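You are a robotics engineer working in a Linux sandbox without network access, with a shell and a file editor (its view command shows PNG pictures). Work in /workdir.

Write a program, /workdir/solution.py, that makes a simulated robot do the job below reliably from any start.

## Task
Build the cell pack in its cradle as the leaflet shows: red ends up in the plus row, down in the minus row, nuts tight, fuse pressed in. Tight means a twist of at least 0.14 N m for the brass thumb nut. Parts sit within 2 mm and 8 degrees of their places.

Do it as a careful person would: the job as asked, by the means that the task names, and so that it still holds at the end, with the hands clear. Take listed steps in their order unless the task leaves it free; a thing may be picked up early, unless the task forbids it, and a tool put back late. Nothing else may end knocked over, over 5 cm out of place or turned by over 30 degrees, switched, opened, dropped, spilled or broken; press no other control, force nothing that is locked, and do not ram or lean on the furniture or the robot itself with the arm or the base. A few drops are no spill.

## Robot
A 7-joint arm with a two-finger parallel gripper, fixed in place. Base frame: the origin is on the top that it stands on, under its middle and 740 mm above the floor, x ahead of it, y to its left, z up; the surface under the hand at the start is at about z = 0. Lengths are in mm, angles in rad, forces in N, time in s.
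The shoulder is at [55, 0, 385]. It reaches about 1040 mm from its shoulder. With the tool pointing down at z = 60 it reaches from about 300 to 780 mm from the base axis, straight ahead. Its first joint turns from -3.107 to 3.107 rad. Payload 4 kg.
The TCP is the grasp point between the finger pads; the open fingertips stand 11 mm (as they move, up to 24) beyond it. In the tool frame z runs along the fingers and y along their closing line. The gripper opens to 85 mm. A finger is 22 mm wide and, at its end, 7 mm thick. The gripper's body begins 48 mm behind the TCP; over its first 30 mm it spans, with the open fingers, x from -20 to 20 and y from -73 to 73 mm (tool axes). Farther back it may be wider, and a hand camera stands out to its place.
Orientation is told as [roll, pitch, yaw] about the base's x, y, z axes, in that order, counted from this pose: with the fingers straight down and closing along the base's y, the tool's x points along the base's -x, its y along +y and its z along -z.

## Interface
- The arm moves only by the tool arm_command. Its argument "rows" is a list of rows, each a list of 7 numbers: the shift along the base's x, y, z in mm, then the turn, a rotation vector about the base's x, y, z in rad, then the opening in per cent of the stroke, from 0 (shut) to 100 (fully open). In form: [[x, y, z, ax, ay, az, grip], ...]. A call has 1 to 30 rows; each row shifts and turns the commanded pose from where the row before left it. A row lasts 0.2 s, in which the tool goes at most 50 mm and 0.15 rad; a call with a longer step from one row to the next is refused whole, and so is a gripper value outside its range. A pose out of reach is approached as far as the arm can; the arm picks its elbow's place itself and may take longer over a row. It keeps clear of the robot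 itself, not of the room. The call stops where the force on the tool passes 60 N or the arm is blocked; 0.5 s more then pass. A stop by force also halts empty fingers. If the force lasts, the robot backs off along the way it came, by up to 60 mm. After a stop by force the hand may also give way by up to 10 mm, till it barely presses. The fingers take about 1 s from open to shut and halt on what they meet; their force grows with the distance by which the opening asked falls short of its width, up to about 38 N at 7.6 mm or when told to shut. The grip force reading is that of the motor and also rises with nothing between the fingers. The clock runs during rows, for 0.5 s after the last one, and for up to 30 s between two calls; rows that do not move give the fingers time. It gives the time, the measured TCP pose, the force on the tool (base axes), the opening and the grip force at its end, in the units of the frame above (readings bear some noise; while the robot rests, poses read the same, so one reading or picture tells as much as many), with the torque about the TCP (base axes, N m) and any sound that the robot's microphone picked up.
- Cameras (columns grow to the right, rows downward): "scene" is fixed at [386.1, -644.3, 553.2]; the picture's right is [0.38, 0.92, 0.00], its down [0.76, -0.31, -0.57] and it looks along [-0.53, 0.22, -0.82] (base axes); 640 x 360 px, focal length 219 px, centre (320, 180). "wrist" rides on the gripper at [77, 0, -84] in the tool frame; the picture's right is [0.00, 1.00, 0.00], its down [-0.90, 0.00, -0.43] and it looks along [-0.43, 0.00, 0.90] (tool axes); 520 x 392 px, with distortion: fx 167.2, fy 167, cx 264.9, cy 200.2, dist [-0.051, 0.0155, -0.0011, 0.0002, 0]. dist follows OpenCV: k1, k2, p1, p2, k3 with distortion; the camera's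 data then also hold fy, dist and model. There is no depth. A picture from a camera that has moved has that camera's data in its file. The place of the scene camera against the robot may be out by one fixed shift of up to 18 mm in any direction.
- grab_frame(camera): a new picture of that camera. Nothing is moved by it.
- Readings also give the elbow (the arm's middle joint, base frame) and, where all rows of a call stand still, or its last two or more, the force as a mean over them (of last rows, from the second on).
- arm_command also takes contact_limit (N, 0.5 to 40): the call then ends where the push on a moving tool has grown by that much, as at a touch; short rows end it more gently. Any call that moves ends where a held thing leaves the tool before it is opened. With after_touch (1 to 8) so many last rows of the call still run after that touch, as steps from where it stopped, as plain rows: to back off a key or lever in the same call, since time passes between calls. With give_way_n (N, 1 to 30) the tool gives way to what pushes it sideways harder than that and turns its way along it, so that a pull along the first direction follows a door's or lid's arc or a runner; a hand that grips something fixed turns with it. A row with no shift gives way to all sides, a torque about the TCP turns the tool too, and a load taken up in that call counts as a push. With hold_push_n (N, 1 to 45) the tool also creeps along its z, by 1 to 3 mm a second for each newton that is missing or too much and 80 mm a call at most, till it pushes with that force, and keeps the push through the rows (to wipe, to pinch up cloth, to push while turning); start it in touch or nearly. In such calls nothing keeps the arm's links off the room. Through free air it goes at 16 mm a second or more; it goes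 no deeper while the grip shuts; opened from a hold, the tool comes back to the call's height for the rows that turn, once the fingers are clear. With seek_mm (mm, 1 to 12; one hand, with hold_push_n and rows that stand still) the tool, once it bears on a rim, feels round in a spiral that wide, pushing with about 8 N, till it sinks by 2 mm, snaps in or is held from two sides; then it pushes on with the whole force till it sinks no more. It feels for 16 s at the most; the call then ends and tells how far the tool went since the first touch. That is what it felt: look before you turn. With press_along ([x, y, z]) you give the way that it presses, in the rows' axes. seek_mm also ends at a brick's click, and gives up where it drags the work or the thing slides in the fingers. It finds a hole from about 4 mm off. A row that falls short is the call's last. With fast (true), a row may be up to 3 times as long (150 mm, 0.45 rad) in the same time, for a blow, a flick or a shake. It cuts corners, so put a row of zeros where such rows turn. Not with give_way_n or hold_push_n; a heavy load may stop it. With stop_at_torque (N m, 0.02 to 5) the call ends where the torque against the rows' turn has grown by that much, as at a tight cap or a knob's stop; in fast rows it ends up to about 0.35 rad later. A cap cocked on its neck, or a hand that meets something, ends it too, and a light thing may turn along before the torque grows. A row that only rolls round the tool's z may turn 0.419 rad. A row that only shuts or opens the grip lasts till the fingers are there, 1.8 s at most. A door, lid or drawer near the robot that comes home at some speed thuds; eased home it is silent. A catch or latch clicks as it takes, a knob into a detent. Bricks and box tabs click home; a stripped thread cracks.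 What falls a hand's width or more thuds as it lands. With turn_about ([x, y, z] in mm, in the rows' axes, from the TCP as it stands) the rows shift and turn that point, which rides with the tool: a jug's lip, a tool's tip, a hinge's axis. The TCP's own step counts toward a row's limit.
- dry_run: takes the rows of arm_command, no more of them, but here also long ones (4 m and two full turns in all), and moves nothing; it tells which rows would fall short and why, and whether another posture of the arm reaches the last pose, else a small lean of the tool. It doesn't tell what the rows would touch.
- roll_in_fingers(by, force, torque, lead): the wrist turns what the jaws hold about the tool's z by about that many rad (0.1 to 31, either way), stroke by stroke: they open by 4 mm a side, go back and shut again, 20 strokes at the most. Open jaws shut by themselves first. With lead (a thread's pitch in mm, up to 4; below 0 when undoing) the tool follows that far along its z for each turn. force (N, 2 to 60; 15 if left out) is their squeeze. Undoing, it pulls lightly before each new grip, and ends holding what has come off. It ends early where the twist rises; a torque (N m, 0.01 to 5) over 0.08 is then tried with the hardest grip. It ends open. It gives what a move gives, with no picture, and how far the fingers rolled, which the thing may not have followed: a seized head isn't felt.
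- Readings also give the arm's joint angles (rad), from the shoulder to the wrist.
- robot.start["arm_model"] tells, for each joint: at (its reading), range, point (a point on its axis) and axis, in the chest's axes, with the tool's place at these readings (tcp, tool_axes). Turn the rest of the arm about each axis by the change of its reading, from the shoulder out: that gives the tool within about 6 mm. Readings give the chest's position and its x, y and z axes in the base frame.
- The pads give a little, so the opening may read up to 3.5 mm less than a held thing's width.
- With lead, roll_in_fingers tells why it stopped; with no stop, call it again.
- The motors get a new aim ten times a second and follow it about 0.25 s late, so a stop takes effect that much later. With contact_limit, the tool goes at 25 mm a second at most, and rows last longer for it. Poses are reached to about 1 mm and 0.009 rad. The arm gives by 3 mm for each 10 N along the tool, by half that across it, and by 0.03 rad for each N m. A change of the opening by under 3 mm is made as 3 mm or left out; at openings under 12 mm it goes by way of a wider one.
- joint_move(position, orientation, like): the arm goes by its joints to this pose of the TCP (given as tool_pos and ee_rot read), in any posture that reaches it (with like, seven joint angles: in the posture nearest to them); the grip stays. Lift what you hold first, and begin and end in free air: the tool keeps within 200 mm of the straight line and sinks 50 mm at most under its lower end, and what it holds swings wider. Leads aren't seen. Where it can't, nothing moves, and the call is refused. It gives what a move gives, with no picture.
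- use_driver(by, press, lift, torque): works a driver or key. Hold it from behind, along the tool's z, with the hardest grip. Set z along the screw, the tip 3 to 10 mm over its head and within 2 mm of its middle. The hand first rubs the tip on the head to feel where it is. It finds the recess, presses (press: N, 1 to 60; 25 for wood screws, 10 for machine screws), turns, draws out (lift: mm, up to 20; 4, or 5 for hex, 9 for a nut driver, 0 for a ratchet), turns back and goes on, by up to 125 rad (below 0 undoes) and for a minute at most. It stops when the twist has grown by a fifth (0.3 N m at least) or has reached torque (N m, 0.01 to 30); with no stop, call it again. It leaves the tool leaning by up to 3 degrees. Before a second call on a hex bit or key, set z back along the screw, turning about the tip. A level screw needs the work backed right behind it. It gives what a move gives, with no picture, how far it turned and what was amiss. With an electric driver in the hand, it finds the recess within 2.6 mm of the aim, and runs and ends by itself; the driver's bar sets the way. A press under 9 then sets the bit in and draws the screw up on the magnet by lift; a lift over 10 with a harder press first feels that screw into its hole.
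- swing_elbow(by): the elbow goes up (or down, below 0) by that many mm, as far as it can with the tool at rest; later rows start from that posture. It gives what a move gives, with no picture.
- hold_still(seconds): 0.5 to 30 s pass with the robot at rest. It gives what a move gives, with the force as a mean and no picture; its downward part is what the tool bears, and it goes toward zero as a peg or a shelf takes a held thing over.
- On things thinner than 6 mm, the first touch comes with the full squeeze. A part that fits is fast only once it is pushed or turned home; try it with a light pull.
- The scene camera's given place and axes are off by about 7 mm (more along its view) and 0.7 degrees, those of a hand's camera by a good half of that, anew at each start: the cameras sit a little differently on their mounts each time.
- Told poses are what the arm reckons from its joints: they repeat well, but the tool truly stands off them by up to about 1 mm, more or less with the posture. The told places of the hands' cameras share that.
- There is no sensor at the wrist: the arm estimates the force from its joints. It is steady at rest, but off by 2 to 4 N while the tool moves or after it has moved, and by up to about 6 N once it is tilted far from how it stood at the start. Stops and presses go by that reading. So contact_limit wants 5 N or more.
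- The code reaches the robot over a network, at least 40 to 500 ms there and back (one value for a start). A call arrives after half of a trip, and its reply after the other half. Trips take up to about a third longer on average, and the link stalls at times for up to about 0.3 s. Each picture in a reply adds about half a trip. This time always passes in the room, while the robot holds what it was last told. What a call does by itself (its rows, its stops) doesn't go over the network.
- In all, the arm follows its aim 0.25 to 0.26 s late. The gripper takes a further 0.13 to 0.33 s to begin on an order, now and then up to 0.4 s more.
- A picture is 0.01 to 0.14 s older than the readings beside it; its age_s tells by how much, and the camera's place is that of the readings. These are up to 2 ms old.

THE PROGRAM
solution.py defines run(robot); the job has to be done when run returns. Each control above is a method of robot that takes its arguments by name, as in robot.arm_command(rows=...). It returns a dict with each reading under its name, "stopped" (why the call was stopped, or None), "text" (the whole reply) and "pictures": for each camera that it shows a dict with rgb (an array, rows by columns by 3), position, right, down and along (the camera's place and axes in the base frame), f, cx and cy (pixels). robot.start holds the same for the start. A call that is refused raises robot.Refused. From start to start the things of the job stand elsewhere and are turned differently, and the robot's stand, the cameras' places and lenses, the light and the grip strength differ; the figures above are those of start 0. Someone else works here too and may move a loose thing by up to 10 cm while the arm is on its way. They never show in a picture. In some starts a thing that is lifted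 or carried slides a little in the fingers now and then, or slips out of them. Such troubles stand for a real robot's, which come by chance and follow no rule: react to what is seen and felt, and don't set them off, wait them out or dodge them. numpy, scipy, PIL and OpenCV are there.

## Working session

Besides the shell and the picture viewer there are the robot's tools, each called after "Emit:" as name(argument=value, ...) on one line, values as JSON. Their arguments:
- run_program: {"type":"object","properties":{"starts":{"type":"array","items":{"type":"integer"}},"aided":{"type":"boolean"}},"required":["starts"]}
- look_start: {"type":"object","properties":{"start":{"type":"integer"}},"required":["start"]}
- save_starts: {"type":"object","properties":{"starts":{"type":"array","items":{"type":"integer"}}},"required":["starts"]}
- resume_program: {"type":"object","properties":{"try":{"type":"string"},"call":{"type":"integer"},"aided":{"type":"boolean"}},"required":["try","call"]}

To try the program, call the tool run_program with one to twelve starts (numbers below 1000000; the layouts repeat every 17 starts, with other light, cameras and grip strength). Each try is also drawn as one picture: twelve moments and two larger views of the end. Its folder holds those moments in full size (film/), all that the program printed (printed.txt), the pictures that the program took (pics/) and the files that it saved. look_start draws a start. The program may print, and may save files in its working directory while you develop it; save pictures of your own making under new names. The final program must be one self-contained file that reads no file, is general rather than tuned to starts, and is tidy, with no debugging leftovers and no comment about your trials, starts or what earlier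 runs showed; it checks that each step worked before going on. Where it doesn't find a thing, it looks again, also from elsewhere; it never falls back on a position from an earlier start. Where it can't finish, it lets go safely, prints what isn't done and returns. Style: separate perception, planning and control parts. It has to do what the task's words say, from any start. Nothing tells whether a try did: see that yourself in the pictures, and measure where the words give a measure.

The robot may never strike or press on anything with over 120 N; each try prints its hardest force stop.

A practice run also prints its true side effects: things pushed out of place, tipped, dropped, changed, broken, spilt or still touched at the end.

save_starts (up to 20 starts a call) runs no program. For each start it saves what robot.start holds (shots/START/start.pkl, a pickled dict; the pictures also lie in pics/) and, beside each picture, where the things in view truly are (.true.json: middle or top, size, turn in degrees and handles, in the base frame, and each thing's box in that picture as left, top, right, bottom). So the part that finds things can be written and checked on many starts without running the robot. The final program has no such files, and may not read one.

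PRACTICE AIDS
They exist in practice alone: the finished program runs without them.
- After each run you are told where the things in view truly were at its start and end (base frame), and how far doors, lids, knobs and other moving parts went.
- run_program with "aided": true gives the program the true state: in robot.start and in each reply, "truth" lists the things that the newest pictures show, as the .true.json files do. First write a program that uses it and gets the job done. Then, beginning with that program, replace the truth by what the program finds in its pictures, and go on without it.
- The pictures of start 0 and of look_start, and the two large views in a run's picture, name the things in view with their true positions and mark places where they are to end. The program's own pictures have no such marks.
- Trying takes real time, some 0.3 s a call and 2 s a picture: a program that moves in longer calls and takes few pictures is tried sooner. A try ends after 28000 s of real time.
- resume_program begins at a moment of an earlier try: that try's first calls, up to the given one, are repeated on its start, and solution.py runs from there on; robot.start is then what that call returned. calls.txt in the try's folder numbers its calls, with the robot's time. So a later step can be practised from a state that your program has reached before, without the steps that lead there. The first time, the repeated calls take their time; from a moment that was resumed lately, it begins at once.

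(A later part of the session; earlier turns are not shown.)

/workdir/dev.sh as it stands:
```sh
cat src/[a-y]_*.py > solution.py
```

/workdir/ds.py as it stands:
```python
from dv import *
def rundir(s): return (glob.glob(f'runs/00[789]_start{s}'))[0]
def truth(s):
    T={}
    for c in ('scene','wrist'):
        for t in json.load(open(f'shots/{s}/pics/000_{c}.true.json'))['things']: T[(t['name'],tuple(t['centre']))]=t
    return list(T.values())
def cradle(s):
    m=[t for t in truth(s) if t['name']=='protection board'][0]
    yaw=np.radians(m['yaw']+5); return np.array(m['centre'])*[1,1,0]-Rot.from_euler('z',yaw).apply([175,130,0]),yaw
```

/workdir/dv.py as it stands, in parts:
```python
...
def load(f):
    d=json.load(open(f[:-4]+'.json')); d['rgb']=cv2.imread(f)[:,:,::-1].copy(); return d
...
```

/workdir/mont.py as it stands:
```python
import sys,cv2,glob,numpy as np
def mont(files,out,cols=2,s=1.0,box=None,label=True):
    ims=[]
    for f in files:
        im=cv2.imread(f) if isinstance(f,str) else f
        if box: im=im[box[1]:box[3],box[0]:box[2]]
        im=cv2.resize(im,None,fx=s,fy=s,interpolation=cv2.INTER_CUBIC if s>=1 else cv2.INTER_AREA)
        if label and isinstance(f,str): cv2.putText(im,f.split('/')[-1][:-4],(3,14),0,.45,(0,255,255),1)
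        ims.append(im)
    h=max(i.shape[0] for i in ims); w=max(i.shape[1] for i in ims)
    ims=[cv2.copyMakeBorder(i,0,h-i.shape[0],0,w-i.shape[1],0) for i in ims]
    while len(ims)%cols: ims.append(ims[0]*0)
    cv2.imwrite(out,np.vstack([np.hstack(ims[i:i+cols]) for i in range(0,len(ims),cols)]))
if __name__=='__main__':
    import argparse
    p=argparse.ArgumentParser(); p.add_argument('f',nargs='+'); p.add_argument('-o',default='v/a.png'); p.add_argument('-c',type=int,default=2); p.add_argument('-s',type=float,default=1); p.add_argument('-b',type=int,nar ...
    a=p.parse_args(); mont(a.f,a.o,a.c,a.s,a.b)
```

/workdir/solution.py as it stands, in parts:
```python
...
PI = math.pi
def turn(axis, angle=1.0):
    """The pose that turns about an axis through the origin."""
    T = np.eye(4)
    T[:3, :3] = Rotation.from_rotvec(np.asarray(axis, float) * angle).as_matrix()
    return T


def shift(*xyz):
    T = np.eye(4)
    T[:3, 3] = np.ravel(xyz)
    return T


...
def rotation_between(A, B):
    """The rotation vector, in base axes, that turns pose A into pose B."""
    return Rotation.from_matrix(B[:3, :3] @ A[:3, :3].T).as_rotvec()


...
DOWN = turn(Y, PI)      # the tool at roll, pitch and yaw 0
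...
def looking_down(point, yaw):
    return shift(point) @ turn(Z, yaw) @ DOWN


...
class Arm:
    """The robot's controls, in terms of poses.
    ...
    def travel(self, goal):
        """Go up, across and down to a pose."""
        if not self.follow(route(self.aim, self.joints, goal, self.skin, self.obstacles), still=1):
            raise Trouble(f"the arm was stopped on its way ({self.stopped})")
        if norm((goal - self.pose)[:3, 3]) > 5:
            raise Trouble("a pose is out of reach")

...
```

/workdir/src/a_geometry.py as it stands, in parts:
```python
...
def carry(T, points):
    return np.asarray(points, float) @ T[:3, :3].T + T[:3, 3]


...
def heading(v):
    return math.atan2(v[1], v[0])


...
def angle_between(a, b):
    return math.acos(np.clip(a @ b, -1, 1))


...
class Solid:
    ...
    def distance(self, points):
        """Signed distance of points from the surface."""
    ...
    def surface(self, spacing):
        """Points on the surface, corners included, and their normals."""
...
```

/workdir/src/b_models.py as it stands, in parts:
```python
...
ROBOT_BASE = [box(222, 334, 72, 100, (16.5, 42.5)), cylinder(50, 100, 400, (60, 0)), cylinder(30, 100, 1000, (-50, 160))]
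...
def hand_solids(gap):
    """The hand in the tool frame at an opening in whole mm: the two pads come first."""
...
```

View /workdir/v/a.png

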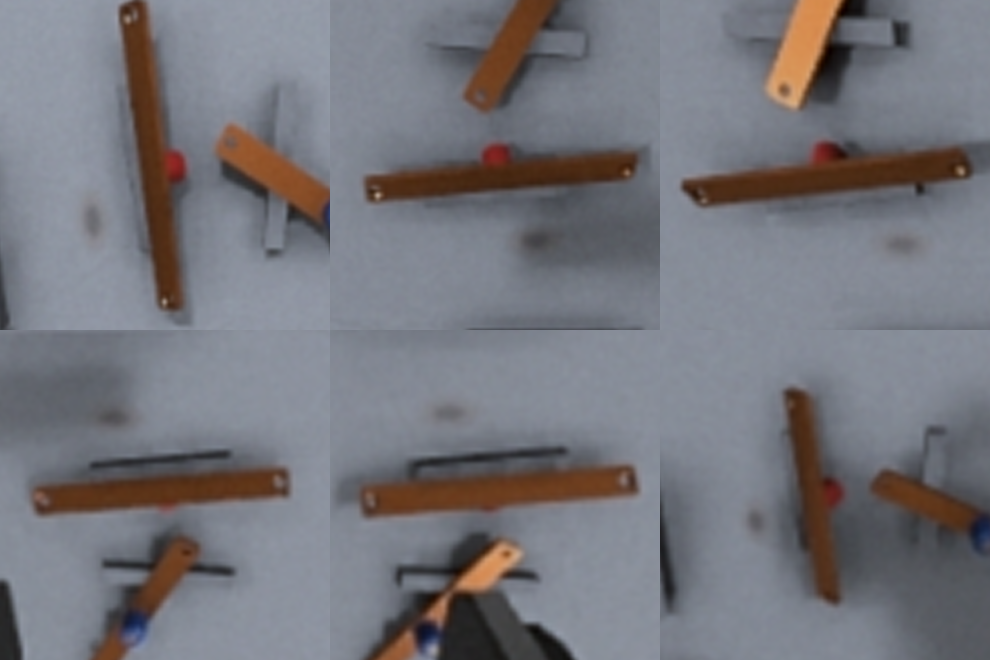

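```bash
cd /workdir && cat > x2.py <<'EOF'
def run(robot):
    arm = Arm(robot)
    start = looking_down((85, 400, 300), -PI/2)
    arm.opening = 27
    arm.travel(start)
    out = []
    def probe(poses):
        rows = [np.r_[(b - a)[:3, 3], rotation_between(a, b), 27/85*100].round(5).tolist() for a, b in itertools.pairwise([arm.aim, *poses])]
        r = robot.dry_run(rows=rows)
        return r
    first = True
    for lean_dir in (PI/2, PI/4, 0):        # heading toward which the hand leans
        for tilt in (0, 0.5, 0.8, 1.1, 1.35):
            for spin in (0, PI, PI/2):
                if tilt == 0 and lean_dir != PI/2: continue
                R = turn(Z, lean_dir) @ turn(Y, tilt) @ turn(Z, spin) @ DOWN
                goal = shift(85, 220, 32) @ R
                a = shift(0, 120, 120) @ goal; b = shift(0, 120, 0) @ goal
                r = probe([a, b, goal])
                if first: print(r); first = False
                t = r['text']
                out.append((goal, t))
                with open('log.txt', 'a') as f: print('%.2f %.2f %.2f' % (lean_dir, tilt, spin), t[:400].replace('\n', ' | '), file=f)
    pickle.dump(out, open('dry.pkl', 'wb'))
EOF
sh dev.sh; cat x2.py >> solution.py; python -c "
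import json;print(json.load(open('start0/pics/000_scene.json')))" | cut -c1-300; ls shots | head -3; ls shots/*/pics | head; cat shots/0/pics/*scene.true.json | head -c 900
```

```text
{'position': [386.1, -644.3, 553.2], 'right': [0.381, 0.9246, 0.0], 'down': [0.7569, -0.3119, -0.5744], 'along': [-0.5311, 0.2188, -0.8186], 'f': 219.3, 'cx': 320.0, 'cy': 180.0, 'age_s': 0.106}
0
1
10
shots/0/pics:
000_scene.json
000_scene.png
000_scene.true.json
000_wrist.json
000_wrist.png
000_wrist.true.json

shots/1/pics:
000_scene.json
{"time_s": 0.0, "things": [{"name": "pack cell", "centre": [121.0, -239.0, 33.0], "size": [18.0, 18.0, 65.0], "yaw": -112.0, "tilt": 0, "foot_top_z": [0.0, 65.0], "box": [401, 167, 414, 184]}, {"name": "pack cell", "centre": [251.0, -244.0, 43.0], "size": [18.0, 18.0, 65.0], "yaw": -90.0, "tilt": 180, "foot_top_z": [10.0, 75.0], "box": [429, 201, 444, 216]}, {"name": "pack cell", "centre": [209.0, -286.0, 43.0], "size": [18.0, 18.0, 65.0], "yaw": -90.0, "tilt": 180, "foot_top_z": [10.0, 75.0], "box": [407, 193, 421, 208]}, {"name": "pack cell", "centre": [337.0, -148.0, 43.0], "size": [18.0, 18.0, 65.0], "yaw": 77.0, "tilt": 0, "foot_top_z": [10.0, 75.0], "box": [476, 215, 499, 232]}, {"name": "pack cell", "centre": [209.0, -574.0, 43.0], "size": [18.0, 18.0, 65.0], "yaw": -90.0, "tilt": 180, "foot_top_z": [10.0, 75.0], "box": [312, 233, 320, 248]}, {"name": "pack cell", "centre": [232.0
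```

Emit:
run_program(starts=[3], aided=true)

```text
start 3: the program ran to its end; ended at 8 s after 40 calls; force stops 0; side effects: none; picture: runs/018_start3/film.png
truly, at the start (base frame, mm): pack cell middle [235.0, 161.0, 43.0], turned -120.0 degrees; pack cell middle [144.0, 251.0, 43.0], turned 0.0 degrees; pack cell middle [186.0, 209.0, 43.0], turned 0.0 degrees; pack cell middle [60.0, 286.0, 43.0], turned 69.0 degrees; pack cell middle [474.0, 209.0, 43.0], turned 0.0 degrees; pack cell middle [750.0, 209.0, 9.0], turned 94.0 degrees; pack cell middle [304.0, 197.0, 43.0], turned 74.0 degrees; pack cell middle [516.0, 251.0, 43.0], turned 0.0 degrees; spacer sleeve middle [85.0, 220.0, 32.0], turned 0.0 degrees; bus bar middle [155.0, 300.0, 18.0], turned 25.0 degrees; spacer sleeve middle [618.0, 187.0, 32.0], turned -67.0 degrees; bus bar middle [170.0, 444.0, 18.0], turned -167.0 degrees; cell grid middle [324.0, 388.0, 23.0], turned -20.0 degrees; protection board middle [505.0, 385.0, 23.0], turned -5.0 degrees; brass thumb nut middle [354.0, 440.0, 15.0], turned 118.0 degrees; brass thumb nut middle [483.0, 309.0, 15.0], turned -131.0 degrees
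truly, at the end (base frame, mm): pack cell middle [235.0, 161.0, 43.0], turned -120.0 degrees; pack cell middle [186.0, 209.0, 43.0], turned 0.0 degrees; pack cell middle [60.0, 286.0, 43.0], turned 69.0 degrees; pack cell middle [474.0, 209.0, 43.0], turned 0.0 degrees; pack cell middle [750.0, 209.0, 9.0], turned 94.0 degrees; pack cell middle [304.0, 197.0, 43.0], turned 74.0 degrees; pack cell middle [516.0, 251.0, 43.0], turned 0.0 degrees; spacer sleeve middle [85.0, 220.0, 32.0], turned 0.0 degrees; bus bar middle [155.0, 300.0, 18.0], turned 25.0 degrees; spacer sleeve middle [618.0, 187.0, 32.0], turned -67.0 degrees; bus bar middle [170.0, 444.0, 18.0], turned -167.0 degrees; cell grid middle [324.0, 388.0, 23.0], turned -20.0 degrees; protection board middle [505.0, 385.0, 23.0], turned -5.0 degrees; brass thumb nut middle [354.0, 440.0, 15.0], turned 118.0 degrees; brass thumb nut middle [483.0, 309.0, 15.0], turned -131.0 degrees; blade fuse middle [565.0, 286.0, 13.0], turned -34.0 degrees
7, -0.367, 0.0] rad about the base axes)", 'would fall short': "row 3 (row 3: the arm would meet the robot's body; short by 16.0 mm and 0.0 rad; no clear posture reaches the last pose from here; it does with the tool turned by [-0.367, -0.367, 0.0] rad about the base axes)", 'truth': [{'name': 'pack cell', 'centre': [235.0, 161.0, 43.0], 'size': [18.0, 18.0, 65.0], 'yaw': -120.0, 'tilt': 0, 'foot_top_z': [10.0, 75.0]}, {'name': 'pack cell', 'centre': [144.0, 251.0, 43.0], 'size': [18.0, 18.0, 65.0], 'yaw': 0.0, 'tilt': 180, 'foot_top_z': [10.0, 75.0]}, {'name': 'pack cell', 'centre': [186.0, 209.0, 43.0], 'size': [18.0, 18.0, 65.0], 'yaw': 0.0, 'tilt': 180, 'foot_top_z': [10.0, 75.0]}, {'name': 'pack cell', 'centre': [60.0, 286.0, 43.0], 'size': [18.0, 18.0, 65.0], 'yaw':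 69.0, 'tilt': 0, 'foot_top_z': [10.0, 75.0]}, {'name': 'pack cell', 'centre': [474.0, 209.0, 43.0], 'size': [18.0, 18.0, 65.0], 'yaw': 0.0, 'tilt': 180, 'foot_top_z': [10.0, 75.0]}, {'name': 'pack cell', 'centre': [750.0, 209.0, 9.0], 'size': [18.0, 18.0, 65.0], 'yaw': 94.0, 'tilt': 90, 'foot_top_z': [-3.0, 22.0]}, {'name': 'pack cell', 'centre': [304.0, 197.0, 43.0], 'size': [18.0, 18.0, 65.0], 'yaw': 74.0, 'tilt': 0, 'foot_top_z': [10.0, 75.0]}, {'name': 'pack cell', 'centre': [516.0, 251.0, 43.0], 'size': [18.0, 18.0, 65.0], 'yaw': 0.0, 'tilt': 180, 'foot_top_z': [10.0, 75.0]}, {'name': 'spacer sleeve', 'centre': [85.0, 220.0, 32.0], 'size': [13.0, 13.0, 44.0], 'yaw': 0.0, 'tilt': 0, 'foot_top_z': [10.0, 54.0]}, {'name': 'bus bar', 'centre': [155.0, 300.0, 18.0], 'size': [106.0, 12.0, 15.0], 'yaw': 25.0, 'tilt': 0, 'foot_top_z': [10.0, 25.0]}, {'name': 'spacer sleeve', 'centre': [618.0, 187.0, 32.0], 'size': [13.0, 13.0, 44.0], 'yaw': -67.0, 'tilt': 0, 'foot_top_z': [10.0, 54.0]}, {'name': 'bus bar', 'centre': [170.0, 444.0, 18.0], 'size': [106.0, 12.0, 15.0], 'yaw': -167.0, 'tilt': 0, 'foot_top_z': [10.0, 25.0]}, {'name': 'cell grid', 'centre': [324.0, 388.0, 23.0], 'size': [134.0, 56.0, 12.0], 'yaw': -20.0, 'tilt': 0, 'foot_top_z': [17.0, 29.0]}, {'name': 'protection board', 'centre': [505.0, 385.0, 23.0], 'size': [134.0, 54.0, 11.0], 'yaw': -5.0, 'tilt': 0, 'foot_top_z': [17.0, 28.0]}, {'name': 'brass thumb nut', 'centre': [354.0, 440.0, 15.0], 'size': [20.0, 20.0, 10.0], 'yaw': 118.0, 'tilt': 0, 'foot_top_z': [10.0, 20.0]}, {'name': 'brass thumb nut', 'centre': [483.0, 309.0, 15.0], 'size': [20.0, 20.0, 10.0], 'yaw': -131.0, 'tilt': 0, 'foot_top_z': [10.0, 20.0]}], 'pictures': {}}
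```

```bash
cd /workdir && head -1 runs/018_start3/log.txt | cut -c1-500; python - <<'EOF'
from t1 import *
import pickle,re
for g,t in pickle.load(open('runs/018_start3/dry.pkl','rb')):
    m=re.findall(r"row (\d): ([^;]*); short by ([\d.]+) mm and ([\d.]+)",t)
    z=g[:3,2]; s=float(m[0][2]) if m else 0
    P=shift(0,s,0)@g
    d=[min(ROBOT_BASE[0].distance(carry(P,x.surface(3.0)[0]))) for x in hand_solids(27)]
    print('lean %4d tilt %2d x%s'%(np.degrees(heading(-z)),np.degrees(angle_between(z,-Z)),np.round(g[:3,0],1)), [(a,b[-14:],c,e) for a,b,c,e in m[:2]],'d %.1f'%min(d),np.argmin(d))
EOF
```

```text
1.57 0.00 0.00 would fall short: row 3 (row 3: the arm would meet the robot's body; short by 16.0 mm and 0.0 rad; no clear posture reaches the last pose from here; it does with the tool turned by [-0.367, -0.367, 0.0] rad about the base axes)
lean  -90 tilt  0 x[-0. -1. -0.] [('3', "e robot's body", '16.0', '0.0')] d -5.0 8
lean   89 tilt  0 x[ 0.  1. -0.] [('3', ' the shoulder)', '17.0', '0.0')] d -5.0 8
lean    0 tilt  0 x[ 1. -0. -0.] [('3', "e robot's body", '63.0', '0.0')] d 10.1 3
lean   89 tilt 28 x[-0.  -0.9  0.5] [] d 8.9 4
lean   89 tilt 28 x[ 0.   0.9 -0.5] [] d 8.9 4
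lean   89 tilt 28 x[ 1. -0. -0.] [('3', "e robot's body", '25.0', '0.0')] d 7.0 2
lean   89 tilt 45 x[-0.  -0.7  0.7] [] d 16.5 4
lean   89 tilt 45 x[ 0.   0.7 -0.7] [] d 16.5 4
lean   89 tilt 45 x[ 1. -0.  0.] [('3', "e robot's body", '11.0', '0.0')] d 6.6 2
lean   89 tilt 63 x[-0.  -0.5  0.9] [] d 22.5 4
lean   89 tilt 63 x[ 0.   0.5 -0.9] [] d 22.5 7
lean   89 tilt 63 x[ 1. -0.  0.] [] d 9.9 2
lean   89 tilt 77 x[-0.  -0.2  1. ] [('1', ' the shoulder)', '35.0', '0.663')] d 39.7 0
lean   89 tilt 77 x[ 0.   0.2 -1. ] [('1', ' the shoulder)', '13.0', '0.122')] d 33.2 0
lean   89 tilt 77 x[ 1. -0.  0.] [('1', ' the shoulder)', '15.0', '0.175')] d 24.1 0
lean   45 tilt 28 x[-0.6 -0.6  0.5] [('3', "e robot's body", '24.0', '0.0')] d 5.5 8
lean   45 tilt 28 x[ 0.6  0.6 -0.5] [('3', "e robot's body", '22.0', '0.0')] d 4.4 8
lean   44 tilt 28 x[ 0.7 -0.7 -0. ] [('3', "e robot's body", '25.0', '0.0')] d 5.8 2
lean   45 tilt 45 x[-0.5 -0.5  0.7] [] d 0.4 8
lean   45 tilt 45 x[ 0.5  0.5 -0.7] [('3', "e robot's body", '4.0', '0.0')] d 1.4 8
lean   44 tilt 45 x[ 0.7 -0.7  0. ] [('3', "e robot's body", '16.0', '0.0')] d 6.4 2
lean   45 tilt 63 x[-0.3 -0.3  0.9] [] d 10.3 7
lean   45 tilt 63 x[ 0.3  0.3 -0.9] [] d 10.3 4
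lean   44 tilt 63 x[ 0.7 -0.7  0. ] [('3', "e robot's body", '5.0', '0.0')] d 5.5 2
lean   45 tilt 77 x[-0.2 -0.2  1. ] [] d 16.6 7
lean   45 tilt 77 x[ 0.2  0.2 -1. ] [] d 16.6 4
lean   45 tilt 77 x[ 0.7 -0.7  0. ] [] d 7.6 2
lean    0 tilt 28 x[-0.9  0.   0.5] [('3', "e robot's body", '63.0', '0.0')] d 9.6 6
lean    0 tilt 28 x[ 0.9 -0.  -0.5] [('3', "e robot's body", '63.0', '0.0')] d 9.6 3
lean    0 tilt 28 x[-0. -1. -0.] [('3', "e robot's body", '16.0', '0.0')] d -11.5 8
lean    0 tilt 45 x[-0.7  0.   0.7] [('3', "e robot's body", '58.0', '0.0')] d 5.4 6
lean    0 tilt 45 x[ 0.7 -0.  -0.7] [('3', "e robot's body", '58.0', '0.0')] d 5.4 3
lean    0 tilt 45 x[-0. -1.  0.] [('3', "e robot's body", '16.0', '0.0')] d -10.3 8
lean    0 tilt 63 x[-0.5  0.   0.9] [('3', "e robot's body", '20.0', '0.0')] d -3.6 8
lean    0 tilt 63 x[ 0.5 -0.  -0.9] [('3', "e robot's body", '20.0', '0.0')] d -3.6 8
lean    0 tilt 63 x[-0. -1.  0.] [('3', "e robot's body", '15.0', '0.0')] d -3.7 8
lean    0 tilt 77 x[-0.2  0.   1. ] [] d 10.2 7
lean    0 tilt 77 x[ 0.2 -0.  -1. ] [] d 10.2 4
lean    0 tilt 77 x[-0. -1.  0.] [('3', "e robot's body", '11.0', '0.0')] d 7.1 4
```

```bash
cd /workdir && python mont.py runs/017_start0/ov0034_hand.png runs/017_start0/ov0110_hand.png runs/017_start0/ov0122_hand.png runs/017_start0/ov0169_hand.png runs/017_start0/ov0201_hand.png runs/017_start5/ov0264_hand.png -c 3; grep -h "^hand" runs/017_start[35]/log.txt | cut -c1-80
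```

```text
hand share 0.52 [-0.2 -0.1 1.1][-1 51 8] seat [0.0 0.0] #40
hand share 0.48 [-0.9 -0.1 0.6][-0 -2 0] seat [-0.3 0.0] #58
hand share 0.65 [-0.0 -0.4 -0.0][2 1 0] seat [0.3 0.4] #70
hand share 0.62 [-0.4 -0.5 0.0][2 -1 -0] seat [0.2 0.2] #82
hand share 0.79 [-0.9 0.8 0.1][-1 -1 0] seat [0.3 0.2] #100
hand share 0.50 [0.6 -0.0 0.1][-1 -0 0] seat [0.3 0.4] #118
hand share 0.48 [0.5 -0.4 0.0][-0 -0 -0] seat [-0.1 0.3] #130
hand share 0.47 [0.4 0.3 -0.0][-1 0 0] seat [0.3 -0.0] #142
hand share 0.73 [0.0 0.7 0.0][-0 0 0] seat [0.4 0.2] #160
hand share 0.79 [0.0 0.3 -0.0][-1 -0 0] seat [0.2 0.1] #172
hand share 0.65 [-0.0 -0.1 0.0][-2 -0 -0] seat [0.3 0.3] #34
hand share 0.68 [-0.7 -0.4 -0.1][2 -0 -0] seat [0.1 0.3] #46
hand share 0.65 [-0.0 -0.1 -0.0][-1 1 -0] seat [0.2 0.5] #58
hand share 0.69 [-0.1 0.1 0.1][-1 -1 0] seat [-0.1 0.4] #72
hand share 0.65 [0.1 -0.2 0.0][-1 0 -0] seat [0.3 0.5] #90
hand share 0.62 [0.3 -0.2 0.0][-0 0 -0] seat [0.3 0.4] #102
hand share 0.67 [-0.5 -0.4 0.1][-0 0 -0] seat [-0.0 0.3] #114
hand share 0.67 [-0.4 -0.2 0.1][1 -0 -0] seat [0.1 0.3] #126
hand share 0.78 [-0.1 -0.3 -0.0][-1 -0 -0] seat [0.1 0.2] #138
hand share 0.85 [0.0 -0.2 -0.0][1 0 0] seat [0.3 0.4] #157
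hand share 0.78 [0.1 -0.4 0.1][1 -0 -0] seat [0.4 0.5] #176
hand share 0.69 [-0.7 -0.4 -0.0][-0 -1 -1] seat [0.3 0.2] #195
hand share 0.64 [-0.4 -0.4 -0.0][0 -1 3] seat [1.0 0.3] #213
hand share 0.72 [-0.5 -0.4 0.1][-1 2 2] seat [0.0 0.0] #231
hand share 0.76 [-0.6 -0.2 -0.0][0 -0 0] seat [0.8 0.1] #243
hand share 0.74 [-1.8 0.0 -0.1][-0 -0 -0] seat [0.8 0.1] #264
hand share 0.70 [-0.1 0.3 0.0][-1 -0 -1] seat [0.4 -1.7] #299
```

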